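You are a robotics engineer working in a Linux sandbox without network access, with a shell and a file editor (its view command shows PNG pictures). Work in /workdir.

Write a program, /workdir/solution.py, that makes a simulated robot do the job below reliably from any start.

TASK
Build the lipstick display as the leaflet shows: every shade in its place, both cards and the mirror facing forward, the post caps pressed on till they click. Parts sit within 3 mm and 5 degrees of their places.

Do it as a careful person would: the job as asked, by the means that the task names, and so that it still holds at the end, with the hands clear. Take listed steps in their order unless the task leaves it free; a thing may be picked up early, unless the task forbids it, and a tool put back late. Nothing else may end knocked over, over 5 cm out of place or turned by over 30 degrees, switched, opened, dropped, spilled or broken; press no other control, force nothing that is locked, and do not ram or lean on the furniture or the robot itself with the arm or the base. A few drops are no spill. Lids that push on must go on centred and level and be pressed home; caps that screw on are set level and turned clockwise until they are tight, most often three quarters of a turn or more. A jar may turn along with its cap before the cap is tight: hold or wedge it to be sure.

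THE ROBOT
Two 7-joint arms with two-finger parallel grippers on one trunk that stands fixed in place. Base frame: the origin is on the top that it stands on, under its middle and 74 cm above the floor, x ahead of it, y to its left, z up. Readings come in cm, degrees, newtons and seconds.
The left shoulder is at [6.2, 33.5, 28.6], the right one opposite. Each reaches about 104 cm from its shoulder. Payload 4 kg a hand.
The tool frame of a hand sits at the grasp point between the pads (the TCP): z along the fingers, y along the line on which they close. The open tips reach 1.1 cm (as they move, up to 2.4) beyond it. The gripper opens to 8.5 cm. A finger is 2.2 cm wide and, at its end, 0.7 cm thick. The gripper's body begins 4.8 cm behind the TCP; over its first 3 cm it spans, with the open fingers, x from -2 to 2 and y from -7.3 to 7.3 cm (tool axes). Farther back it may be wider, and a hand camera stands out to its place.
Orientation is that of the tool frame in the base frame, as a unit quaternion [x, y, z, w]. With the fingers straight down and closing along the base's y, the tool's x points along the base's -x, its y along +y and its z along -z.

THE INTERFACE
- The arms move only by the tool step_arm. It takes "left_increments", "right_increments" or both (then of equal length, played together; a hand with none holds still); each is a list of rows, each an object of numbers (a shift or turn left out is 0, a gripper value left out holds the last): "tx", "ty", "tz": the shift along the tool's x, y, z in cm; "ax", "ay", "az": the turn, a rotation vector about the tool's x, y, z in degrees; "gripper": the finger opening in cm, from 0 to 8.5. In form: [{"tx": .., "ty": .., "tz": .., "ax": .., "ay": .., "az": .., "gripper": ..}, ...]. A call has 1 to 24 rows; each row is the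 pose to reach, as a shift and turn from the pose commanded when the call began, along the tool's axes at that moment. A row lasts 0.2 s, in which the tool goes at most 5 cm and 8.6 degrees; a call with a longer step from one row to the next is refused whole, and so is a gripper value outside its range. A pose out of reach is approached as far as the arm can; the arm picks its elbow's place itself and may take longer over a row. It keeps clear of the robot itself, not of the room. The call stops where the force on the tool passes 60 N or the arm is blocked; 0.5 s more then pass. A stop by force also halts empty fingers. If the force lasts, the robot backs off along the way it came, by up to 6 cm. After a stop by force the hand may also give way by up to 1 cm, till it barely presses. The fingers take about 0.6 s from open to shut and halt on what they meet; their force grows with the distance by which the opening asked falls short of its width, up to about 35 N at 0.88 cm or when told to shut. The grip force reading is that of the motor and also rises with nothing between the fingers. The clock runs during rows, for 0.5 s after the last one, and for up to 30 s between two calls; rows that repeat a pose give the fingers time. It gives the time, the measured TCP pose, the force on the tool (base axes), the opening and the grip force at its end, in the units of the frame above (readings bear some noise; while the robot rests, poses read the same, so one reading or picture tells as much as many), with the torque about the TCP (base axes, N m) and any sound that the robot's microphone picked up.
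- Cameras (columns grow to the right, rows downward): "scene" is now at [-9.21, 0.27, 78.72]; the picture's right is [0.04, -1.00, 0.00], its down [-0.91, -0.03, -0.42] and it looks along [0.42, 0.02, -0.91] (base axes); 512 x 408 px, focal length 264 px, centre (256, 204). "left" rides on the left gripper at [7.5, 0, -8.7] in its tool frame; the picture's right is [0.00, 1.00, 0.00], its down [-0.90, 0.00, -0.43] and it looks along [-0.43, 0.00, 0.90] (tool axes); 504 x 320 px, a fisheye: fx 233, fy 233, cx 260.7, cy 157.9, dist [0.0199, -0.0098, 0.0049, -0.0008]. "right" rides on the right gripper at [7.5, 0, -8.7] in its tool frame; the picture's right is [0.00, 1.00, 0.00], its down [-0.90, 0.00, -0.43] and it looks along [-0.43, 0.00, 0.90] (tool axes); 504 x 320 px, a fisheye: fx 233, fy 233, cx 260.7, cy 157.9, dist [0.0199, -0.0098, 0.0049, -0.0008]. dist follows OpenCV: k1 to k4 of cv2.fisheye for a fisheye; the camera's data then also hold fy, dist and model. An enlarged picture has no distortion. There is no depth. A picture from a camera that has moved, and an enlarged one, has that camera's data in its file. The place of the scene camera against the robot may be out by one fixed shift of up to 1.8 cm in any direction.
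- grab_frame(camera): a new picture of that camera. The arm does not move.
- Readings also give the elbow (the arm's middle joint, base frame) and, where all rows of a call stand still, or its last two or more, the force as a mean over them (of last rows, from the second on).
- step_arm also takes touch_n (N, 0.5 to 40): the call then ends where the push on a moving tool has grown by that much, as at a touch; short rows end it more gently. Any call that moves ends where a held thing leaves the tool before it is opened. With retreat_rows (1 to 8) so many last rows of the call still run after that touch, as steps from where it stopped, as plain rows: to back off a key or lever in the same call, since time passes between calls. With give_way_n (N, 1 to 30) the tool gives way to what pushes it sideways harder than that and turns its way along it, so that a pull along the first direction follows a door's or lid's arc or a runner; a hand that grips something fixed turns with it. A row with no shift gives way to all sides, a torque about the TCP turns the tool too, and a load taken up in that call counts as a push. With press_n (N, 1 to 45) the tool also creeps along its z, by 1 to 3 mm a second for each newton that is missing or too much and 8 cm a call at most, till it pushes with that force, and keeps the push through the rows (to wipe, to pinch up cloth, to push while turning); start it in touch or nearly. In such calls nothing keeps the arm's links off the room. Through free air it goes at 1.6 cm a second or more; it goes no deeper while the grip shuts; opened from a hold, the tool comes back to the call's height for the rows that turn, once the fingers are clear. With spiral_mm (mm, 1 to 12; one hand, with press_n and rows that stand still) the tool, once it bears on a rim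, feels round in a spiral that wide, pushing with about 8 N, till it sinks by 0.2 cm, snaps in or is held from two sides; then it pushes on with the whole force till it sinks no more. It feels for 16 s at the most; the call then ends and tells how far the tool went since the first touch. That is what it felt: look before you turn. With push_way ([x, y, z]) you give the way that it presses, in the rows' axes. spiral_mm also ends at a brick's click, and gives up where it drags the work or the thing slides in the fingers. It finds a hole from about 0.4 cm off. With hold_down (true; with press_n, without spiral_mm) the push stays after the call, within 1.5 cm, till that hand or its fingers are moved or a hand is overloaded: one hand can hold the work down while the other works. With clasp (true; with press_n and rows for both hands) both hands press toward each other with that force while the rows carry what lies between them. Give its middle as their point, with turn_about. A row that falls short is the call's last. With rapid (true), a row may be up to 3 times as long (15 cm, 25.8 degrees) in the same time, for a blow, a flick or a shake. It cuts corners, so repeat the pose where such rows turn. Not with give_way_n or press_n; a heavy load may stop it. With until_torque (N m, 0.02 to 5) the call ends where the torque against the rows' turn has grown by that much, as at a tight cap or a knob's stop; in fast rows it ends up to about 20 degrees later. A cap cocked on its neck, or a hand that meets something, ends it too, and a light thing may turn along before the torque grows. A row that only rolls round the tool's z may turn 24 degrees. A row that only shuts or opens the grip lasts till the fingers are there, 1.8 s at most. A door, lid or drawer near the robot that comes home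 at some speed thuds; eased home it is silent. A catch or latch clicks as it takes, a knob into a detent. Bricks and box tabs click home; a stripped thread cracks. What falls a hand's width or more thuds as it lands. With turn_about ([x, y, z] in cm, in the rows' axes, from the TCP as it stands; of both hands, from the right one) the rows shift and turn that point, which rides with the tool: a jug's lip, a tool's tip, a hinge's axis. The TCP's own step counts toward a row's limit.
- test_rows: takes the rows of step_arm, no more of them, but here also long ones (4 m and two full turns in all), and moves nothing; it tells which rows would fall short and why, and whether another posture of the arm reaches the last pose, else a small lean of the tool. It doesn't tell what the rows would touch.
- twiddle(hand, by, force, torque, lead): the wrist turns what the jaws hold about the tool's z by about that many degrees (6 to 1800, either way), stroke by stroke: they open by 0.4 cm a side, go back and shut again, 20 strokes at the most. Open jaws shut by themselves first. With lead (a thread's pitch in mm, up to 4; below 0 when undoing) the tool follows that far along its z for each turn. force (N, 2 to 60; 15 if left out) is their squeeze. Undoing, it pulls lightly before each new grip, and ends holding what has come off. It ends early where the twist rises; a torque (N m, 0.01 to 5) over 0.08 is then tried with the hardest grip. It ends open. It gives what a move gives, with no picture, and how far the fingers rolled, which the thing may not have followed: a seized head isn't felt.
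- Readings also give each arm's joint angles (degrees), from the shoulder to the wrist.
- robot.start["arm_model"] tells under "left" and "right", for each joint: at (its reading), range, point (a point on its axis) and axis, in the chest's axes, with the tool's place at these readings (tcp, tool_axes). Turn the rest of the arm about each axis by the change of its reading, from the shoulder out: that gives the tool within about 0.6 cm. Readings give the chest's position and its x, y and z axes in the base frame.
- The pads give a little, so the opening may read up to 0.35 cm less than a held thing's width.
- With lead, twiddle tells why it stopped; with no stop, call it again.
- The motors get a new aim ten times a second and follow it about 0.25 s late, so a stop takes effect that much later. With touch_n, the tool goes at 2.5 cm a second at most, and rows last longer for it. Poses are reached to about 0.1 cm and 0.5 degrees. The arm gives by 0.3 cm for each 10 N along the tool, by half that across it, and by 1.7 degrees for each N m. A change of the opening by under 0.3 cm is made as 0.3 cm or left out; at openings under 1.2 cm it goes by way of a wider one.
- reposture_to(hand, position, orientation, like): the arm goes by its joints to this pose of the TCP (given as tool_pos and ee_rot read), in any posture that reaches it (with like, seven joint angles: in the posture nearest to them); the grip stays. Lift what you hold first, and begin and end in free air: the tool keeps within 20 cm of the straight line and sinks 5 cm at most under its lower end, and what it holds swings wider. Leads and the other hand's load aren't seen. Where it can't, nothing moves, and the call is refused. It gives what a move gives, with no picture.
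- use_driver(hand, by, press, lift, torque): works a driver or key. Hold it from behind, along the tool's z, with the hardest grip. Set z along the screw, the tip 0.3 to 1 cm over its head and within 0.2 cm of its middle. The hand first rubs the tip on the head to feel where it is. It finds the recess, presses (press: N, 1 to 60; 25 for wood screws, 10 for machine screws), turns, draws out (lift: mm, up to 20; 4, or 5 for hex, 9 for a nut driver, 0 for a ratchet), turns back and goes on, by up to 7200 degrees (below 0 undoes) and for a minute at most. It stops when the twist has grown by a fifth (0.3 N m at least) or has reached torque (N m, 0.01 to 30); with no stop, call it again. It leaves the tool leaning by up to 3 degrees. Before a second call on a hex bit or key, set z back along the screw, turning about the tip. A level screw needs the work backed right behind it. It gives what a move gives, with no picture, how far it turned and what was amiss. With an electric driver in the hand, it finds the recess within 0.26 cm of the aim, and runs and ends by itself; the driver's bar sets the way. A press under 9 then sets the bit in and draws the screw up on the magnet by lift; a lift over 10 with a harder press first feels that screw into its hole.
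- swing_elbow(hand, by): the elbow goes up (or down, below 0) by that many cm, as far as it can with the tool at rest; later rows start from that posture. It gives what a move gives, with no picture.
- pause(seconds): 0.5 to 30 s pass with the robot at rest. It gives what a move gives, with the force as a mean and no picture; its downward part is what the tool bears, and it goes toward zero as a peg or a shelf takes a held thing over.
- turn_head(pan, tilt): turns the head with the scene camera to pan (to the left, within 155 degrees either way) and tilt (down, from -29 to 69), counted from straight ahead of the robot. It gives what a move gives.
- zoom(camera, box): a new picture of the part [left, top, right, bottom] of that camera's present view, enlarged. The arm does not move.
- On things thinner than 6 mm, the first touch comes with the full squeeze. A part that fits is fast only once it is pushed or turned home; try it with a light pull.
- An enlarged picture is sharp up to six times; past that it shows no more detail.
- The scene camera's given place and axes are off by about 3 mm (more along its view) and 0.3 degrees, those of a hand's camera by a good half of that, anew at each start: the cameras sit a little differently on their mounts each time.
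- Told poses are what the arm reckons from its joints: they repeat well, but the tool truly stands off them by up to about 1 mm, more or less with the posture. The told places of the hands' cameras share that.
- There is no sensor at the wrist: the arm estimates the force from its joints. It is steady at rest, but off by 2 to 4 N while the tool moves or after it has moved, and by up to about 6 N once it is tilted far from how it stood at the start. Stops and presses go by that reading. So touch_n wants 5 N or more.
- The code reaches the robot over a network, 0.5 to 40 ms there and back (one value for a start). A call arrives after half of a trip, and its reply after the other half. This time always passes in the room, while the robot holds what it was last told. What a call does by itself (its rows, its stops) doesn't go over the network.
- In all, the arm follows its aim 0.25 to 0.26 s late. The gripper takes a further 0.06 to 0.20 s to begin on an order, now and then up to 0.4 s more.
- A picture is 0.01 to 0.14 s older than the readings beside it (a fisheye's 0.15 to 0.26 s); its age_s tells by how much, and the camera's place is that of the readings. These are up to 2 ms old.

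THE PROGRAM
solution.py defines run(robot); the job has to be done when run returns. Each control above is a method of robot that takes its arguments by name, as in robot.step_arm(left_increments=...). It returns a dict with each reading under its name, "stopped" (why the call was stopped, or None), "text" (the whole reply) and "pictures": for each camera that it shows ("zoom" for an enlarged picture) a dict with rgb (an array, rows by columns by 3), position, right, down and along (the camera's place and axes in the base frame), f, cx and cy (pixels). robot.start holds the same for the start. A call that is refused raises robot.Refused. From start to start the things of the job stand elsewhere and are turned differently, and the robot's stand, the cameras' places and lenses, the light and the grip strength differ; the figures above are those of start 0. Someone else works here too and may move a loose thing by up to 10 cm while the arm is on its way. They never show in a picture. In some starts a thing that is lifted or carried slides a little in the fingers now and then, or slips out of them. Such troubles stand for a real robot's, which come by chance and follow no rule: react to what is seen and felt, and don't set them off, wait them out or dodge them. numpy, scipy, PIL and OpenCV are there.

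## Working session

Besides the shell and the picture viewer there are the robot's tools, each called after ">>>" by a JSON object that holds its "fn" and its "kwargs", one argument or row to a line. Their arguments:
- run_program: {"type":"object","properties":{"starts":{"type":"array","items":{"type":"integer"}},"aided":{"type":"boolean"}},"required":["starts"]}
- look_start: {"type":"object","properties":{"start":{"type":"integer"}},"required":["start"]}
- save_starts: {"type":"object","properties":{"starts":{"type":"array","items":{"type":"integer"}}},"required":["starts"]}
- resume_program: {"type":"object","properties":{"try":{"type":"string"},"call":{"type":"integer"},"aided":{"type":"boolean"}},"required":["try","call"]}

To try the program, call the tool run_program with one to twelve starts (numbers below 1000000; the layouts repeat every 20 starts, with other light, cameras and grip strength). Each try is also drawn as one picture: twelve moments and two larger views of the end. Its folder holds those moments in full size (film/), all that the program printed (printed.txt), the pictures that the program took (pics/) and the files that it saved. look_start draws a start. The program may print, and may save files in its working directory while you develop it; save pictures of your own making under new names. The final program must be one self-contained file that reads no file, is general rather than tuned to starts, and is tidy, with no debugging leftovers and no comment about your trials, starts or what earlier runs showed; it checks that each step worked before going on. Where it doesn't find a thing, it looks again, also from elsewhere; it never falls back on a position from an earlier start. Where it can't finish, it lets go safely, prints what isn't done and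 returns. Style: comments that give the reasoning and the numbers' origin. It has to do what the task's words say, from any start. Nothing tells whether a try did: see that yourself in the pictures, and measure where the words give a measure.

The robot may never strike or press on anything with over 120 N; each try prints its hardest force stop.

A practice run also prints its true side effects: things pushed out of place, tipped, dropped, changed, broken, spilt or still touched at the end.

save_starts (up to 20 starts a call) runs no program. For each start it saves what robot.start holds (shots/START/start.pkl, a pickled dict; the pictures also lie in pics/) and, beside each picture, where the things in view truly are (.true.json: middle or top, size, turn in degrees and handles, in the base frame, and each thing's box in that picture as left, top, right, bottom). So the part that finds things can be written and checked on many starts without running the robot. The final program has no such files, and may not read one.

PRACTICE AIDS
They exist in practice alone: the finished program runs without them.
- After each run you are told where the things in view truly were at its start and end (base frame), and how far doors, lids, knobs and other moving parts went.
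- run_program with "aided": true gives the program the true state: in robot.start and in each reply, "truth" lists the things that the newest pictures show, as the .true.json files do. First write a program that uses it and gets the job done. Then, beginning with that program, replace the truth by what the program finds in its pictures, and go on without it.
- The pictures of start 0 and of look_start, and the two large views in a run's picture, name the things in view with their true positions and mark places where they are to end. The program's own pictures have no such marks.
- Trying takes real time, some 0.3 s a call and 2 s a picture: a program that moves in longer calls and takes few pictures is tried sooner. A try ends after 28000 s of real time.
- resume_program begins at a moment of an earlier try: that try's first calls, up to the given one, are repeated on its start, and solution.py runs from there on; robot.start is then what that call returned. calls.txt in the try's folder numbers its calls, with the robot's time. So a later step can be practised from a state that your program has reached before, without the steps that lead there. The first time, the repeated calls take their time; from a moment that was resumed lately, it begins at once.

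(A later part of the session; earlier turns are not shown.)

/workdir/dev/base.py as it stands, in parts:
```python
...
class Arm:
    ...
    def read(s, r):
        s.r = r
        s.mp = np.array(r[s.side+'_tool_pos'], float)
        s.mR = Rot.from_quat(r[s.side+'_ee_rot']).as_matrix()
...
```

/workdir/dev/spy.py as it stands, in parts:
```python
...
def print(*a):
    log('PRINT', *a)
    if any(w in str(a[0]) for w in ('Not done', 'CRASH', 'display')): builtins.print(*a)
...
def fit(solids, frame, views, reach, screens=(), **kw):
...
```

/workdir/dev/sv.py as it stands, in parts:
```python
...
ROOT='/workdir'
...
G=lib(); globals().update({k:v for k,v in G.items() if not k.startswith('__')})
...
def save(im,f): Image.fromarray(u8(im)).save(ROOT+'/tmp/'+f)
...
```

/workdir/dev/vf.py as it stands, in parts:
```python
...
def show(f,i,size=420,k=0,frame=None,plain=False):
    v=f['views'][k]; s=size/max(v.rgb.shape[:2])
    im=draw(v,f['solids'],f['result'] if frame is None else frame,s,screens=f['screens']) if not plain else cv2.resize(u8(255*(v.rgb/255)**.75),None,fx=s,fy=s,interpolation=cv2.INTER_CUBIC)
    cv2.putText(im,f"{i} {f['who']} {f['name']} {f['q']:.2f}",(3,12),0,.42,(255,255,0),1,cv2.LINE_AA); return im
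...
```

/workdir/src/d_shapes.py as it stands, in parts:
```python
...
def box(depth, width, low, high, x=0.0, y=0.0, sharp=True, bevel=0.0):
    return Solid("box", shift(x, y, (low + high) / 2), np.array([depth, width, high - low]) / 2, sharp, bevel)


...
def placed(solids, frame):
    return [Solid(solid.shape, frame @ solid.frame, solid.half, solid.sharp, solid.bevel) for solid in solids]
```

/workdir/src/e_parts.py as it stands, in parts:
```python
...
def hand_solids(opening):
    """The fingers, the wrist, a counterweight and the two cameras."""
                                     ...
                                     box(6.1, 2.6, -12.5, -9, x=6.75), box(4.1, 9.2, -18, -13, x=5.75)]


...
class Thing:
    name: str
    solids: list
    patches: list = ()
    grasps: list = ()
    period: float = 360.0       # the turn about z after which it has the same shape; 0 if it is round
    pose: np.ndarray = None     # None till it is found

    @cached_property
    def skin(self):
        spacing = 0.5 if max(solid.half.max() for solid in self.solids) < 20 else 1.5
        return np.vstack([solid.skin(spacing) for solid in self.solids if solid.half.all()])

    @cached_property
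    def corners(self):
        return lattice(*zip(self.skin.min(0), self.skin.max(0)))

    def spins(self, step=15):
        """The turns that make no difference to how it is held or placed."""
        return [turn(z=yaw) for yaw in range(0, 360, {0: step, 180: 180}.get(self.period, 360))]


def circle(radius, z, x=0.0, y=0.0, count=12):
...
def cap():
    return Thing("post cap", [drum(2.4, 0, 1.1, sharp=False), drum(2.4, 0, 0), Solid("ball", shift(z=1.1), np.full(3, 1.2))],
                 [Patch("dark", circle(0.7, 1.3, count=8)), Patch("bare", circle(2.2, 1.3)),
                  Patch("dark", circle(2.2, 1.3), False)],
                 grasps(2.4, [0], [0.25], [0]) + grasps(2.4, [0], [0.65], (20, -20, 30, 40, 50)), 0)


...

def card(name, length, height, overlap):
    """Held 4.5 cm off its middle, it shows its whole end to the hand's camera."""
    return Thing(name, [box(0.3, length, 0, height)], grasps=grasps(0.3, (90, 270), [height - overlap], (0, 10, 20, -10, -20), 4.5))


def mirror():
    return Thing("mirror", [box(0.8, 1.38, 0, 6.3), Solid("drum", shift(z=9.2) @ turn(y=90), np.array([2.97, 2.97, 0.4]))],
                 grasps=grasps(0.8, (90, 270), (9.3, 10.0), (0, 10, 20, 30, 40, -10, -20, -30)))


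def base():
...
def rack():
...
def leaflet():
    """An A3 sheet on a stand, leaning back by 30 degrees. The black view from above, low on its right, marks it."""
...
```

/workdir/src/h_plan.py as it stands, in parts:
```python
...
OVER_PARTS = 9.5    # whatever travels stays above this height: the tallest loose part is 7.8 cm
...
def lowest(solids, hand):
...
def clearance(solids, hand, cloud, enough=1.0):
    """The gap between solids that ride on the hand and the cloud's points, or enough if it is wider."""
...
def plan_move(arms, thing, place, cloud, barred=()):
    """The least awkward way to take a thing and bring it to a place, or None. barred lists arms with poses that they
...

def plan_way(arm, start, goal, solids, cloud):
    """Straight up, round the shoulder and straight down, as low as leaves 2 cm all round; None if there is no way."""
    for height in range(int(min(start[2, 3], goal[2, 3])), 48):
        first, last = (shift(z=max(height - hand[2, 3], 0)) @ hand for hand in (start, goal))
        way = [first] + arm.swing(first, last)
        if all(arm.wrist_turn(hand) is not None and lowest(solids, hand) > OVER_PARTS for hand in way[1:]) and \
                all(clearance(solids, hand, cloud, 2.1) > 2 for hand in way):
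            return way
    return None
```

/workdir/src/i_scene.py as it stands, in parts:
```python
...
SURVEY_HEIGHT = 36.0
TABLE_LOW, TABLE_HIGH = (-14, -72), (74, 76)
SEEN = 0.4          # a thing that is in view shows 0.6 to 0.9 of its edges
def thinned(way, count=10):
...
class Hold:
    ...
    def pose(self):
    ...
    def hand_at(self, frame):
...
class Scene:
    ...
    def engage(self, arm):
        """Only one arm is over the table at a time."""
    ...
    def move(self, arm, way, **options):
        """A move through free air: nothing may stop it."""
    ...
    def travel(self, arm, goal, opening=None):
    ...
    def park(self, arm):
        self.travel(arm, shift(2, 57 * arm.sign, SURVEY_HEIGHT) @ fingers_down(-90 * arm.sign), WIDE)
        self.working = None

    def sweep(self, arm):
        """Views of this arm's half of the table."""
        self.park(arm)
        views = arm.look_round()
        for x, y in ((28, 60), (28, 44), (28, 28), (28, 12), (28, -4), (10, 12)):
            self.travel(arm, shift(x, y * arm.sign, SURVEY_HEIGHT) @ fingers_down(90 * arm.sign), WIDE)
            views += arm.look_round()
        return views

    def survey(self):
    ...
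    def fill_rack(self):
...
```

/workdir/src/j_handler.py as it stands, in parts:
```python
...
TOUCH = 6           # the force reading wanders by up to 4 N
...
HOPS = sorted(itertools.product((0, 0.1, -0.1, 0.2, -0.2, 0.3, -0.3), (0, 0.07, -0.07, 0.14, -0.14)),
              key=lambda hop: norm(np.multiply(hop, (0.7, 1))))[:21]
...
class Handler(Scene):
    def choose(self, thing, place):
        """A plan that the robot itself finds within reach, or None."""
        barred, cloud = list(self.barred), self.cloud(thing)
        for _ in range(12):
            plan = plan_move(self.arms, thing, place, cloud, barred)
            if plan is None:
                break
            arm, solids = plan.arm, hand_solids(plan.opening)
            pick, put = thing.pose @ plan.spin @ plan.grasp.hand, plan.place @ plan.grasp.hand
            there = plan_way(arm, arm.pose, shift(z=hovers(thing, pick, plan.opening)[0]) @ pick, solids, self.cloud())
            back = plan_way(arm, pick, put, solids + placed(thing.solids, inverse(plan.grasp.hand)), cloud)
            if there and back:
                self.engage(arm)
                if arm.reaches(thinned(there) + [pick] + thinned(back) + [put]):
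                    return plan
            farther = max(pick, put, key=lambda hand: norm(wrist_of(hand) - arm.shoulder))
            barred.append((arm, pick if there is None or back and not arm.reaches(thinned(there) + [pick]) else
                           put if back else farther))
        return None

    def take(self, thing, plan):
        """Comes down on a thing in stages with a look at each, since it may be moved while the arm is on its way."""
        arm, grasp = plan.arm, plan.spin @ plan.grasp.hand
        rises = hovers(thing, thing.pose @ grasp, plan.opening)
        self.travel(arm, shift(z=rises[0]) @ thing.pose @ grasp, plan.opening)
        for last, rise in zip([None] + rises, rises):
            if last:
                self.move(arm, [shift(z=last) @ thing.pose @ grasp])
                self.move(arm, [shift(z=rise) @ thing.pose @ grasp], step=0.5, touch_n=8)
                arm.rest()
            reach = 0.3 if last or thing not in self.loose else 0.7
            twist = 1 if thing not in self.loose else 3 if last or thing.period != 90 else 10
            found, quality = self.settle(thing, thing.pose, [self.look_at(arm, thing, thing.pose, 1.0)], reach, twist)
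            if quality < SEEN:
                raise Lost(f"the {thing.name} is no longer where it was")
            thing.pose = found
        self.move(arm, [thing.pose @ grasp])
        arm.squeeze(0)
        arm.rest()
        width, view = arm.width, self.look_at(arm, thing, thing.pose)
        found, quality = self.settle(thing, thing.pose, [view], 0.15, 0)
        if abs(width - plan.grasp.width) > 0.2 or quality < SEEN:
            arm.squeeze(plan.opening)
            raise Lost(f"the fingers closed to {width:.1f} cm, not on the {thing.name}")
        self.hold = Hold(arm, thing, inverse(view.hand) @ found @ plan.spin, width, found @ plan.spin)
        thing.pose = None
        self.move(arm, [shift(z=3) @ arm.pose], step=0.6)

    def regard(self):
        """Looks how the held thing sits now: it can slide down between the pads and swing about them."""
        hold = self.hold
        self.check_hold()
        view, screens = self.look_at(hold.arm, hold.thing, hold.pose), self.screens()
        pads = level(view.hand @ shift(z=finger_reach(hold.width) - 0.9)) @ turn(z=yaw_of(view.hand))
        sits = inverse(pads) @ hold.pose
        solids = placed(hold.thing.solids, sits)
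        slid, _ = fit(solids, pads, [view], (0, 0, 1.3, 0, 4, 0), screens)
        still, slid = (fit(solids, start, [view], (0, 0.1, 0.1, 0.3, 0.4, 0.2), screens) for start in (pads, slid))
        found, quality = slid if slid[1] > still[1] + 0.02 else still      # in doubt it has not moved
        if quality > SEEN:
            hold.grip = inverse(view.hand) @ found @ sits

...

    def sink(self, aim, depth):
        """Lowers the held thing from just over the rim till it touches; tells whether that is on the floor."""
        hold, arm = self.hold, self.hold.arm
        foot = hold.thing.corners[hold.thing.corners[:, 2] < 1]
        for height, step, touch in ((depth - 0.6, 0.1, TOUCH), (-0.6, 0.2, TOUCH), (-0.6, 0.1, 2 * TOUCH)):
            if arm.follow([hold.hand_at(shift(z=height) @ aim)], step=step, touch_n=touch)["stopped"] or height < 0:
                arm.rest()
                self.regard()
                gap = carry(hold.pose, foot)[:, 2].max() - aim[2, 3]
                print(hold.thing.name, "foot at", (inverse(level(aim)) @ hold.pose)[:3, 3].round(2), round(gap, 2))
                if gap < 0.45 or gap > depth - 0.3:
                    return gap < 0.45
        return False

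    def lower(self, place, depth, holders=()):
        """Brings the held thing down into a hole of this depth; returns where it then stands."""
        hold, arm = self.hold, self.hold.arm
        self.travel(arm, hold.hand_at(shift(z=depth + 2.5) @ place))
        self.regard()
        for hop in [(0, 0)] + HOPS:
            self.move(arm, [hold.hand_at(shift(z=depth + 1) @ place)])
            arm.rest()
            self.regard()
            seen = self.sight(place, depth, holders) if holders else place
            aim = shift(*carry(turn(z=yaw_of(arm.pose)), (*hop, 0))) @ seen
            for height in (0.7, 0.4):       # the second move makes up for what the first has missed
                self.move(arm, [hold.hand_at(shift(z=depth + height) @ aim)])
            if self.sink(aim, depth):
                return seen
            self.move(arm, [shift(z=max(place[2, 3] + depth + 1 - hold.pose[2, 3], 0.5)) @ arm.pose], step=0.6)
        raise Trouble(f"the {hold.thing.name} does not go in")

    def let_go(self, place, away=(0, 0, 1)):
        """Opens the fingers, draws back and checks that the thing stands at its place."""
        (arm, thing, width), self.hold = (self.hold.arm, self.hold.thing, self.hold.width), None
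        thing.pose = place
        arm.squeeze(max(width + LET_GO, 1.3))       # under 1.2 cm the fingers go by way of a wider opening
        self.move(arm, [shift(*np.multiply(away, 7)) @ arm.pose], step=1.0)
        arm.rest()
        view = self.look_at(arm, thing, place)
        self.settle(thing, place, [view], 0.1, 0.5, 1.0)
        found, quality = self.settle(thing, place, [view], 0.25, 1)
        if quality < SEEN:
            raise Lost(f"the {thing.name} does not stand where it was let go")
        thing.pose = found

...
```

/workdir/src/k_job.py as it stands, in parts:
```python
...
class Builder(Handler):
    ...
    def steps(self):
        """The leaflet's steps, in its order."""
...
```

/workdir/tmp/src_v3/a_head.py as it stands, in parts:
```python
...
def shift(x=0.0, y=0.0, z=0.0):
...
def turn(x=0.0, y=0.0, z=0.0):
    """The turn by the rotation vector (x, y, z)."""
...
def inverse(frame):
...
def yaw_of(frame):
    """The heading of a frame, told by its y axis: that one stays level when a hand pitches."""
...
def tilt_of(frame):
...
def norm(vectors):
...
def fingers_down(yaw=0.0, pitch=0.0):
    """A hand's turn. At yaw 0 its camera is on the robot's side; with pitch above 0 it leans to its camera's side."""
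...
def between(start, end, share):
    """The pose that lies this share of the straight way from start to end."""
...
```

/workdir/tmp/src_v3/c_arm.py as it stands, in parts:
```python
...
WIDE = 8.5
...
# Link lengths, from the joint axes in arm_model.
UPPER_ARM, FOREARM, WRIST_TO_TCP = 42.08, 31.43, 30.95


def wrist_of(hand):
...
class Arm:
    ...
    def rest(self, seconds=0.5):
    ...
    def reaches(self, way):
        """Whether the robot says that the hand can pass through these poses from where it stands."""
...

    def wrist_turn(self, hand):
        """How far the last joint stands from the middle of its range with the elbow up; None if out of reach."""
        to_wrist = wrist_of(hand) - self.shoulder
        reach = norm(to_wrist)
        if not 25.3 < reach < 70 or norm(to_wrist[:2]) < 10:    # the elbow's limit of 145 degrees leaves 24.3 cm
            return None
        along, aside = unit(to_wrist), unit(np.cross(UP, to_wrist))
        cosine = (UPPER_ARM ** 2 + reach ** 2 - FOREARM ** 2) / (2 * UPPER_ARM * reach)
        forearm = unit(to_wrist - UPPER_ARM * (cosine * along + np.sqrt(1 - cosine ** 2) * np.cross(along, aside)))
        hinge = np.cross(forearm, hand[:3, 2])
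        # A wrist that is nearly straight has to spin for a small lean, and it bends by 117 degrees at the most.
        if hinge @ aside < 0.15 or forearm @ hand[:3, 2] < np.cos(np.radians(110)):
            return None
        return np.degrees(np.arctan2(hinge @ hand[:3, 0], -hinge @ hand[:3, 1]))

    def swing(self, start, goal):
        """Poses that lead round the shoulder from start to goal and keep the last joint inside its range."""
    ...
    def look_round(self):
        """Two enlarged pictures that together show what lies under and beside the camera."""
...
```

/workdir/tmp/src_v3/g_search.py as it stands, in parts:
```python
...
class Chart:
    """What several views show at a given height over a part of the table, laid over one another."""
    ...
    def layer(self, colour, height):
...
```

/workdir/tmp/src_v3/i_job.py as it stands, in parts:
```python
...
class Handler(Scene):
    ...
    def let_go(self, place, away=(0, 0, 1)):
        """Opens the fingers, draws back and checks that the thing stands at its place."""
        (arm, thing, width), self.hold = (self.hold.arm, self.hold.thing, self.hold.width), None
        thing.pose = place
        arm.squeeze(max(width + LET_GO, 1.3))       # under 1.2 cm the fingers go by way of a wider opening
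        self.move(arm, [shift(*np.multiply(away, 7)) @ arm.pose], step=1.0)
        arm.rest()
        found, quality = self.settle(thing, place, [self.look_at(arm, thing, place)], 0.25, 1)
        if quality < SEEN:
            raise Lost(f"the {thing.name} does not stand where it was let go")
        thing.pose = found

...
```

```bash
cd /workdir && python3 - <<'E'
p='src/h_plan.py'; s=open(p).read()
a=s.index('def plan_way')
s=s[:a]+'''def plan_way(arm, start, goal, solids, cloud):
    """Straight up, round the shoulder and straight down, as low as leaves 2 cm all round; None if there is no way.
    Where an end is hemmed in at any height, 0.6 cm will do next to it."""
    for least, height in itertools.product((2.0, 0.6), range(int(min(start[2, 3], goal[2, 3])), 48)):
        first, last = (shift(z=max(min(height - hand[2, 3], arm.headroom(hand)), 0)) @ hand for hand in (start, goal))
        way = [first] + arm.swing(first, last)
        way[1:-1] = [shift(z=min(max(height - hand[2, 3], 0), arm.headroom(hand), 3 * (i + 1), 3 * (len(way) - 2 - i))) @ hand
                     for i, hand in enumerate(way[1:-1])]
        if all(arm.wrist_turn(hand) is not None and lowest(solids, hand) > OVER_PARTS for hand in way[1:]) and \\
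                all(clearance(solids, way[i], cloud, 2.1) > min(least + 0.5 * min(i, len(way) - 1 - i), 2)
                    for i in range(-1, len(way) - 1) for i in [i % len(way)]):
            return way
    return None
'''
open(p,'w').write(s)

p='src/c_arm.py'; s=open(p).read()
s=s.replace('''    def wrist_turn(self, hand):''','''    def headroom(self, hand):
        """How far the hand can rise from this pose before the arm is nearly straight."""
        to_wrist = wrist_of(hand) - self.shoulder
        return np.sqrt(max((REACH - 0.5) ** 2 - norm(to_wrist[:2]) ** 2, 0)) - to_wrist[2]

    def wrist_turn(self, hand):''')
s=s.replace("if not 25.3 < reach < 70 or","if not 25.3 < reach < REACH or")
s=s.replace("UPPER_ARM, FOREARM, WRIST_TO_TCP = 42.08, 31.43, 30.95\n","UPPER_ARM, FOREARM, WRIST_TO_TCP = 42.08, 31.43, 30.95\nREACH = UPPER_ARM + FOREARM - 3.5       # nearer to straight, the elbow has to move fast\n")
open(p,'w').write(s)

p='src/e_parts.py'; s=open(p).read()
s=s.replace('''    pose: np.ndarray = None     # None till it is found
''','''    slack: tuple = (1.3, 4)     # how much sliding and swinging between the pads to look for in a picture
    pose: np.ndarray = None     # None till it is found
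''')
s=s.replace("grasps(2.4, [0], [0.65], (20, -20, 30, 40, 50)), 0)","grasps(2.4, [0], [0.65], (20, -20, 30, 40, 50)), 0, (1.0, 0))")
a=s.index('def card('); b=s.index('def mirror(')
s=s[:a]+'''def card(name, length, height, overlap):
    """The hand's camera sees a held card edge-on. With the card's end 1 cm beyond the camera, the end of its top edge
    stands out as one clean outline; its height and slope do not show."""
    return Thing(name, [box(0.3, length, 0, height)], slack=(0, 0),
                 grasps=grasps(0.3, (90, 270), [height - overlap], (0, -10, -20), length / 2 - 8.5))


'''+s[b:]
open(p,'w').write(s)

p='src/i_scene.py'; s=open(p).read()
s=s.replace('''        self.travel(arm, shift(2, 57 * arm.sign, SURVEY_HEIGHT) @ fingers_down(-90 * arm.sign), WIDE)
        self.working = None
''','''        """Out to the side, so far that the elbow leans away from the other arm."""
        self.travel(arm, shift(4, 72 * arm.sign, SURVEY_HEIGHT) @ fingers_down(-90 * arm.sign), WIDE)
        self.working = None
''')
s=s.replace('''        self.park(arm)
        views = arm.look_round()
''','''        self.travel(arm, shift(2, 57 * arm.sign, SURVEY_HEIGHT) @ fingers_down(-90 * arm.sign), WIDE)
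        views = arm.look_round()
''')
open(p,'w').write(s)

p='src/j_handler.py'; s=open(p).read()
a=s.index('    def choose('); b=s.index('    def take(')
s=s[:a]+'''    def open_to(self, arm, hand, solids, cloud):
        """Whether a way leads to this pose that the robot itself finds within reach; if not, the pose is barred."""
        way = plan_way(arm, arm.pose, hand, solids, cloud)
        if way:
            self.engage(arm)
            if arm.reaches(thinned(way) + [hand]):
                return True
        self.barred.append((arm, hand))
        return False

    def choose(self, thing, place):
        """A plan that has been checked with the robot, or None."""
        cloud = self.cloud(thing)
        for _ in range(20):
            plan = plan_move(self.arms, thing, place, cloud, self.barred)
            if plan is None:
                break
            empty, load = hand_solids(plan.opening), placed(thing.solids, inverse(plan.grasp.hand))
            if self.open_to(plan.arm, thing.pose @ plan.spin @ plan.grasp.hand, empty + load, cloud) and \\
                    self.open_to(plan.arm, plan.place @ plan.grasp.hand, empty + load, cloud):
                return plan
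        return None

'''+s[b:]
a=s.index("        slid, _ = fit("); b=s.index("        if quality > SEEN:\n            hold.grip")
s=s[:a]+'''        slide, swing = hold.thing.slack
        reach = (0, 0.1, slide / 12, 0.3, swing / 10, 0.2)
        found, quality = fit(solids, pads, [view], reach, screens)
        if slide:
            slid, _ = fit(solids, pads, [view], (0, 0, slide, 0, swing, 0), screens)
            slid, better = fit(solids, slid, [view], reach, screens)
            if better > quality + 0.02:         # in doubt it has not moved
                found, quality = slid, better
'''+s[b:]
s=s.replace('''    def sink(self, aim, depth):''','''    def level_out(self, rim):
        """Sets a card down beside its slot: that swings it level between the pads and tells its height."""
        hold, arm, beside = self.hold, self.hold.arm, rim @ shift(x=-0.55)
        self.move(arm, [hold.hand_at(shift(z=2.5) @ beside)])
        arm.follow([hold.hand_at(shift(z=-1) @ beside)], step=0.15, touch_n=TOUCH + 2)
        arm.rest()
        self.check_hold()
        print(hold.thing.name, "levelled at", (inverse(beside) @ hold.pose)[:3, 3].round(2))
        hold.grip = inverse(arm.pose) @ shift(z=rim[2, 3] - hold.pose[2, 3]) @ hold.pose
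        self.move(arm, [shift(z=1) @ arm.pose], step=0.5)

    def sink(self, aim, depth):''')
s=s.replace('''        for hop in [(0, 0)] + HOPS:
''','''        for hop in [(0, 0)] + HOPS:
            if not any(hold.thing.slack):
                self.level_out(shift(z=depth) @ place)
''')
s=s.replace("shift(z=max(place[2, 3] + depth + 1 - hold.pose[2, 3], 0.5))","shift(z=max(place[2, 3] + depth + 2.5 - hold.pose[2, 3], 0.5))")
s=s.replace('''        view = self.look_at(arm, thing, place)
        self.settle(thing, place, [view], 0.1, 0.5, 1.0)
        found, quality = self.settle(thing, place, [view], 0.25, 1)
''','''        found, quality = self.settle(thing, place, [self.look_at(arm, thing, place)], 0.25, 1)
''')
open(p,'w').write(s)
E
cat > dev/dry.py <<'E'
# dry run of the planning on stored layouts, with no robot:  python dry.py seed_count layouts...
from sv import *
import time, itertools
G['print']=lambda *a:None
class FakeRobot:
    class Refused(Exception): pass
    def __init__(s,n): s.start=pickle.load(open(f'{ROOT}/shots/0/start.pkl','rb'))
def fake(arm):
    arm.told=arm.pose
    def follow(way,step=4,grip=None,**o):
        for h in way:
            w=arm.wrist_turn(h); arm.told=h
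            if w is not None: arm.reply[arm.side+'_joint angles']=[0]*6+[-arm.sign*w]
        if grip is not None: arm.reply[arm.side+'_grip_width']=grip or arm.want
        arm.reply['stopped']=None; return arm.reply
    arm.reply=dict(arm.reply); arm.follow=follow; arm.rest=lambda *a:None; arm.reaches=lambda way:all(arm.wrist_turn(h) is not None for h in way[-1:]); arm.call=lambda *a,**k:None; arm.note=lambda r:None
    def press(*a,**k): arm.clicks+=1
    arm.press=press; arm.want=0
class Dry(Builder):
    def look_at(s,arm,*a):
        v=type('V',(),{})(); v.hand=arm.pose; return v
    def settle(s,thing,guess,*a,**k): return guess,1
    def regard(s): pass
    def sight(s,place,*a): return place
    def level_out(s,*a): pass
    def check_hold(s): pass
    def sink(s,aim,depth): s.hold.arm.follow([s.hold.hand_at(aim)]); return True
    def take(s,thing,plan):
        plan.arm.want=plan.grasp.width; s.line+=f" {plan.arm.side[0]}{180-tilt_of(plan.grasp.hand):.0f}:{plan.cost:.0f}"; s.takes+=1; super().take(thing,plan)
def setup(n,seed=0):
    b=Dry(FakeRobot(0)); [fake(a) for a in b.arms]; b.line=''; b.takes=0
    big=pickle.load(open(f'{ROOT}/tmp/big{n}.pkl','rb')); sm=pickle.load(open(f'{ROOT}/tmp/small{n}.pkl','rb'))
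    b.base.pose,b.rack.pose,b.leaflet.pose=big['base'],big['rack'],big['leaflet']; b.fill_rack()
    for t in b.loose: t.pose=sm[t.name+str(int(t is b.caps[1]))]
    f=f'{ROOT}/tmp/bare{n}.npy'
    b.chart=Chart([],TABLE_LOW,TABLE_HIGH)
    if not os.path.exists(f): np.save(f,Chart([v for s,v in survey(n)[0]],TABLE_LOW,TABLE_HIGH).layer('bare',0))
    b.chart.layers['bare',0]=np.load(f)
    rng=np.random.default_rng(seed)
    for t in b.loose if seed else ():
        for _ in range(30):
            a=rng.uniform(0,2*np.pi); P=shift(*rng.uniform(3,10)*np.array([np.cos(a),np.sin(a)]))@t.pose@turn(z=rng.uniform(-20,20))
            if clearance(t.solids,shift(z=.2)@P,b.cloud(t),2.1)>2 and -8<P[0,3]<60 and abs(P[1,3])<68: t.pose=P; break
    for a in b.arms: a.follow([shift(z=36-a.pose[2,3])@a.pose]); b.working=None; b.park(a)
    return b
if __name__=='__main__':
  for seed in map(int,sys.argv[1].split(',')):
    for n in map(int,sys.argv[2:]):
        t0=time.time(); b=setup(n,seed)
        for thing,step in b.steps():
            b.barred=[]; at=thing.pose; k=b.takes
            for attempt in range(3):
                try: step(thing); break
                except Trouble as e:
                    b.line+=f' [{thing.name} {at[:2,3].round(0)} {yaw_of(at):.0f}: {e}]'
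                    if b.hold: b.hold=None; thing.pose=at
                    if 'no arm' in str(e): break
            if b.takes>k+1: b.line+='*'
        print(n,seed,b.line if os.environ.get('V') else ''.join(__import__('re').findall(r'\[.*?\].*?\]|\*',b.line)),round(time.time()-t0),flush=True)
E
cd dev; export OMP_NUM_THREADS=1; (V=1 python3 dry.py 0 0 1 2 3 4 5 6 7 8 9 > ../tmp/d1.txt 2>&1 &  V=1 python3 dry.py 0 10 11 12 13 14 15 16 17 18 19 > ../tmp/d2.txt 2>&1; wait); cat ../tmp/d1.txt ../tmp/d2.txt
```

```text
0 0  l0:2 l0:2 l0:2 l0:3 r0:3 r10:7 r0:2 r0:3 r0:3 r0:3 l0:3 r20:4 l10:2 l0:2 r10:4 r10:3 r10:3 r10:3 r20:4 10
1 0  l0:2 l10:3 l0:3 l0:3 r0:3 l0:6 r0:2 r0:3 r0:3 r0:3 r0:3 r20:4 l10:2 r0:1 r20:4 l10:4 r10:3 r10:3 r0:4 13
2 0  l0:2 l0:2 l0:2 l0:3 r0:3 r0:5 r0:1 r0:3 r0:3 r0:3 r0:3 r20:4 r10:2 l0:2 r10:4 r10:3 r10:3 r10:3 r30:5 11
3 0  l0:2 l0:2 l0:2 l0:3 l20:4 r10:7 r0:2 r0:3 r0:5 r0:3 l0:3 r20:4 r10:3 l0:2 r10:4 r20:4 r10:3 r10:3 r0:4 13
4 0  l0:2 l0:2 l0:2 r0:3 r0:3 l0:5 r30:3 l0:2* r0:3 r10:5 r0:3 r0:3 l10:6 r0:3 r20:2 r20:3 l30:5 r10:3 [beige lipstick [ -3. -28.] -0: no arm can bring the beige lipstick to its place] r10:2 197
5 0  l0:2 l0:2 l0:2 l20:3 l0:3 l0:5 l0:2 r0:4 r0:4 r0:4 l10:5 l20:4 l0:2 l0:1 l20:3 l10:3 l10:3 l10:4 r0:4 9
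6 0  l0:2 l0:2 l0:2 l0:3 r0:3 l20:3 r0:5* r10:2 r0:4 r0:3 r0:3 l0:3 r20:4 l0:2 l10:2 r10:3 l20:4 r10:3 r10:3 r20:4 12
7 0  l0:2 l0:2 l0:2 l30:4 r0:3 r10:7 r10:2 r0:3 r0:3 r0:3 l0:3 l20:4 l0:2 l0:1 r20:4 r10:4 l10:4 r10:3 r20:4 11
8 0  l0:2 l0:2 l0:2 r0:3 r20:4 [post cap [ 9. 23.] -0: the right arm finds no free way] r20:4* l0:5 r0:2 r10:4 r0:3 r0:3 l0:3 r20:4 l10:2 r30:3 r10:4 r10:3 r10:3 r20:3 r0:4 13
9 0  l0:2 l0:2 l0:2 r0:3 l0:3 r0:9 r0:2 r10:4 r10:4 r0:3 r0:3 r20:4 l10:2 r0:2 r10:3 l30:5 r10:3 r20:3 r20:4 17
10 0  l0:2 l0:2 l0:2 r0:3 l0:3 r0:6 r0:2 r0:4 r0:3 r0:3 l0:3 r20:4 r0:2 l0:2 r10:4 r10:3 l10:5 [purple lipstick [ 19. -36.] -0: the left arm finds no free way] l20:5* r20:3 r0:4 18
11 0  l0:2 l0:2 l0:2 l0:3 r0:3 r10:7 r0:2 r0:3 r0:3 r0:3 l0:3 r20:4 l10:2 l10:3 r10:4 r10:3 r10:3 r10:4 r20:4 12
12 0  l0:2 l0:2 l0:2 r0:3 l30:5 r0:6 r0:2 r0:4 r0:3 r0:6 l0:3 r20:4 l10:3 l0:2 r10:4 r10:3 r10:3 r20:3 r0:4 13
13 0  l0:2 l0:2 l0:2 l0:3 l0:3 l20:3 l0:5* r0:2 r0:3 l0:4 r0:3 [shade strip [28. 41.] -0: no arm can bring the shade strip to its place] l20:3 r10:4 l10:2 l10:4 l10:3 l20:3 r10:3 r20:4 17
14 0  l0:2 l10:3 l0:3 l0:3 r0:2 l0:6 r0:6 r0:3 r0:3 r0:3 r0:3 r20:4 r0:2 r30:3 r10:3 r10:3 r20:3 r10:3 r0:4 11
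15 0  l0:2 l0:2 l0:2 l30:4 r0:3 l0:5 r10:2 r0:3 r20:5 r10:4 r10:5 l10:6 r10:4 l30:4 r10:3 r20:3 [purple lipstick [ -1. -38.] -0: no arm can bring the purple lipstick to its place] r20:2 r0:3 123
16 0  l0:2 l0:2 l0:2 l20:3 r0:3 l0:6 r0:2 r0:5 r0:4 r0:3 l0:3 r20:4 l0:2 r30:3 r10:3 r10:3 r10:3 r10:3 r20:4 11
17 0  l0:2 l0:2 l0:2 l0:3 l0:3 l0:5 r0:2 r0:4 r0:3 r0:3 l0:3 r20:4 l10:2 r0:2 r20:4 r10:3 r10:3 r10:3 r0:4 10
18 0  l0:2 l0:2 l0:2 l0:3 r0:3 r0:6 r0:2 r0:3 r0:3 r0:3 l0:3 r20:4 r0:2 r0:1 r10:3 r10:3 r10:3 r10:3 r0:4 10
19 0  l0:2 l0:2 l0:2 l20:3 r20:4 [post cap [11. 22.] -0: the right arm finds no free way] r20:4* l20:3 l0:7* r0:2 r0:4 l0:4 r0:4 l0:3 l20:4 l0:2 l0:1 l10:3 r10:4 l10:3 r10:3 r0:4 14
```

```bash
cd /workdir/dev && cat > t3.py <<'E'
from dry import *
def why(arm,start,goal,solids,cloud):
    f=lambda h:f"{h[:3,3].round(0)} yaw {yaw_of(h):.0f} lean {180-tilt_of(h):.0f} wt {arm.wrist_turn(h)}"
    print(' NOWAY',arm.side,f(start),'->',f(goal))
    for height in (14,22,30):
        first,last=(shift(z=max(min(height-h[2,3],arm.headroom(h)),0))@h for h in (start,goal)); way=[first]+arm.swing(first,last)
        print('  ',height,' '.join('X' if arm.wrist_turn(h) is None else f'{max(clearance(solids,h,cloud,2.1),0):.0f}' for h in way))
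pw=G['plan_way']; cnt=[0]
def spy(*a):
    w=pw(*a)
    if w is None and cnt[0]<LIM and (ALL or sys._getframe(1).f_code.co_name=='way_to'): cnt[0]+=1; why(*a)
    if cnt[0]>=LIM: raise KeyboardInterrupt
    return w
G['plan_way']=spy
for n,LIM,ALL,name in ((8,1,0,'cap'),(10,1,0,'purple lip'),(4,3,1,'beige'),(15,3,1,'purple lip')):
    b=setup(n); cnt[0]=0; print(n); al=ALL
    try:
        for thing,step in b.steps(): b.barred=[]; ALL=al and name in thing.name; step(thing)
    except KeyboardInterrupt: pass
E
python3 t3.py; python3 -c "
import pickle; s=pickle.load(open('../shots/0/start.pkl','rb')); print(s['arm_model']['right']['range'])"
```

```text
8
 NOWAY right [10. 23.  6.] yaw 165 lean 20 wt -72.88151900581703 -> [ 39. -12.  23.] yaw -90 lean 20 wt 41.212099301227376
   14 0 2 2 2 2 2 2 2 2 2 2 2 2 2 2 2
   22 0 2 2 2 2 2 2 2 2 2 2 2 2 2 2 2
   30 0 2 2 2 2 2 2 2 2 2 2 2 2 2 2 2
[[-175.0, 175.0], [-126.0, 126.0], [-175.0, 175.0], [2.0, 145.0], [-175.0, 175.0], [-117.0, 117.0], [-175.0, 175.0]]Traceback (most recent call last):
  File "/workdir/dev/t3.py", line 16, in <module>
    b=setup(n); cnt[0]=0; print(n); al=ALL
  File "/workdir/dev/dry.py", line 44, in setup
    for a in b.arms: a.follow([shift(z=36-a.pose[2,3])@a.pose]); b.working=None; b.park(a)
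                                                                                 ~~~~~~^^^
  File "/workdir/src/i_scene.py", line 102, in park
    self.travel(arm, shift(4, 72 * arm.sign, SURVEY_HEIGHT) @ fingers_down(-90 * arm.sign), WIDE)
    ~~~~~~~~~~~^^^^^^^^^^^^^^^^^^^^^^^^^^^^^^^^^^^^^^^^^^^^^^^^^^^^^^^^^^^^^^^^^^^^^^^^^^^^^^^^^^
  File "/workdir/src/i_scene.py", line 87, in travel
    way = self.way_to(arm, goal, opening or 0)
  File "/workdir/src/i_scene.py", line 71, in way_to
    return plan_way(arm, arm.pose, goal, solids, self.cloud())
  File "/workdir/dev/t3.py", line 12, in spy
    if cnt[0]>=LIM: raise KeyboardInterrupt
                    ^^^^^^^^^^^^^^^^^^^^^^^
KeyboardInterrupt
```

```bash
cd /workdir && python3 - <<'E'
p='src/h_plan.py'; s=open(p).read()
a=s.index('def plan_way')
s=s[:a]+'''def arch(arm, start, goal, solids, cloud):
    """Straight up and round the shoulder to a pose over the goal, as low as leaves 2 cm all round; or None."""
    def raised(hand, height, most=np.inf):
        return shift(z=min(max(height - hand[2, 3], 0), arm.headroom(hand), most)) @ hand

    def free(hand):
        return arm.wrist_turn(hand) is not None and lowest(solids, hand) > OVER_PARTS and \\
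            clearance(solids, hand, cloud, 2.1) > 2

    for height in range(int(min(start[2, 3], goal[2, 3])), 48):
        first, last = raised(start, height), raised(goal, height)
        if free(last) and clearance(solids, first, cloud, 2.1) > 2:
            way = arm.swing(first, last)
            way = [raised(hand, height, 3 * min(i + 1, len(way) - 1 - i)) for i, hand in enumerate(way)]
            if all(map(free, way)):
                return [first] + way
    return None


def sidesteps(arm, hand, solids, cloud):
    """No step; then, for a pose that may be hemmed in, a rise over the parts and the level step that gains most room."""
    yield []
    over = shift(z=max(OVER_PARTS + 0.5 - lowest(solids, hand), 0)) @ hand
    steps = [shift(*step) @ over for step in circle(8, 0)]
    steps = [step for step in steps if arm.wrist_turn(step) is not None and
             all(clearance(solids, between(over, step, share), cloud) > 0.1 for share in (0, 0.25, 0.5, 0.75))]
    if steps:
        yield [over, max(steps, key=lambda step: min(clearance(solids, shift(z=rise) @ step, cloud, 8) for rise in (0, 8)))]


def plan_way(arm, start, goal, solids, cloud):
    """Poses that lead from start to a pose over the goal; None if there is no way."""
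    for out in sidesteps(arm, start, solids, cloud):
        for back in sidesteps(arm, goal, solids, cloud):
            way = arch(arm, ([start] + out)[-1], ([goal] + back)[-1], solids, cloud)
            if way:
                return out + way + back[::-1]
    return None
'''
open(p,'w').write(s)
p='src/e_parts.py'; s=open(p).read()
s=s.replace('''                 grasps=grasps(0.3, (90, 270), [height - overlap], (0, -10, -20), length / 2 - 8.5))''','''                 grasps=grasps(0.3, (90, 270), [height - overlap], (0, -10, -20), length / 2 - 8.5) +
                 grasps(0.3, (90, 270), [height - overlap], [8], length / 2 - 9.1))''')
open(p,'w').write(s)
E
cd dev; export OMP_NUM_THREADS=1; (V=1 timeout 500 python3 dry.py 0 4 8 10 > ../tmp/d1.txt 2>&1 &  V=1 timeout 500 python3 dry.py 0 13 15 19 > ../tmp/d2.txt 2>&1; wait); cat ../tmp/d1.txt ../tmp/d2.txt
```

```text
4 0  l0:2 l0:2 l0:2 r0:3 r0:3 l0:5 r30:3 r0:2* r0:3 r10:5 r0:3 r0:3 l20:3 r0:3 r20:2 r20:3 l30:5 r10:3 l20:5 [beige lipstick [ -3. -28.] -0: the left arm finds no free way] r30:5 [beige lipstick [ -3. -28.] -0: the right arm finds no free way] r30:5 [beige lipstick [ -3. -28.] -0: the right arm finds no free way]* r30:3 55
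8 0  l0:2 l0:2 l0:2 r0:3 r20:4 l0:5 r0:2 r10:4 r0:3 r0:3 l0:3 r20:4 l10:2 r30:3 [red lipstick [ 16. -36.] -0: the right arm finds no free way] r30:3* r10:4 r10:3 r10:3 r20:3 r0:4 11
10 0  l0:2 l0:2 l0:2 r0:3 l0:3 r0:6 r0:2 r0:4 r0:3 r0:3 l0:3 r20:4 r0:2 l0:2 r10:4 r10:3 l20:4 r20:3 r0:4 9
13 0  l0:2 l0:2 l0:2 l0:3 l0:3 l20:3 l0:5* r0:2 r0:3 l0:4 r0:3 [shade strip [28. 41.] -0: no arm can bring the shade strip to its place] l20:3 r10:3 [wand pot [45. 24.] -0: the right arm finds no free way] r10:4* l10:2 l10:4 l10:3 l20:3 r10:3 r20:4 14
15 0  l0:2 l0:2 l0:2 l30:4 r0:3 l0:5 r10:2 r0:3 r20:5 r10:4 r10:5 l20:4 r10:3 l30:4 [red lipstick [ 13. -29.] -0: the left arm finds no free way] r40:4* r10:3 r20:3 r30:5 r20:3 r0:3 15
19 0  l0:2 l0:2 l0:2 l20:3 r20:4 l20:3 l0:7* r0:2 r0:4 l0:4 r0:4 l0:3 l20:4 l0:2 l0:1 l10:3 r10:4 l10:3 r10:3 r0:4 9
```

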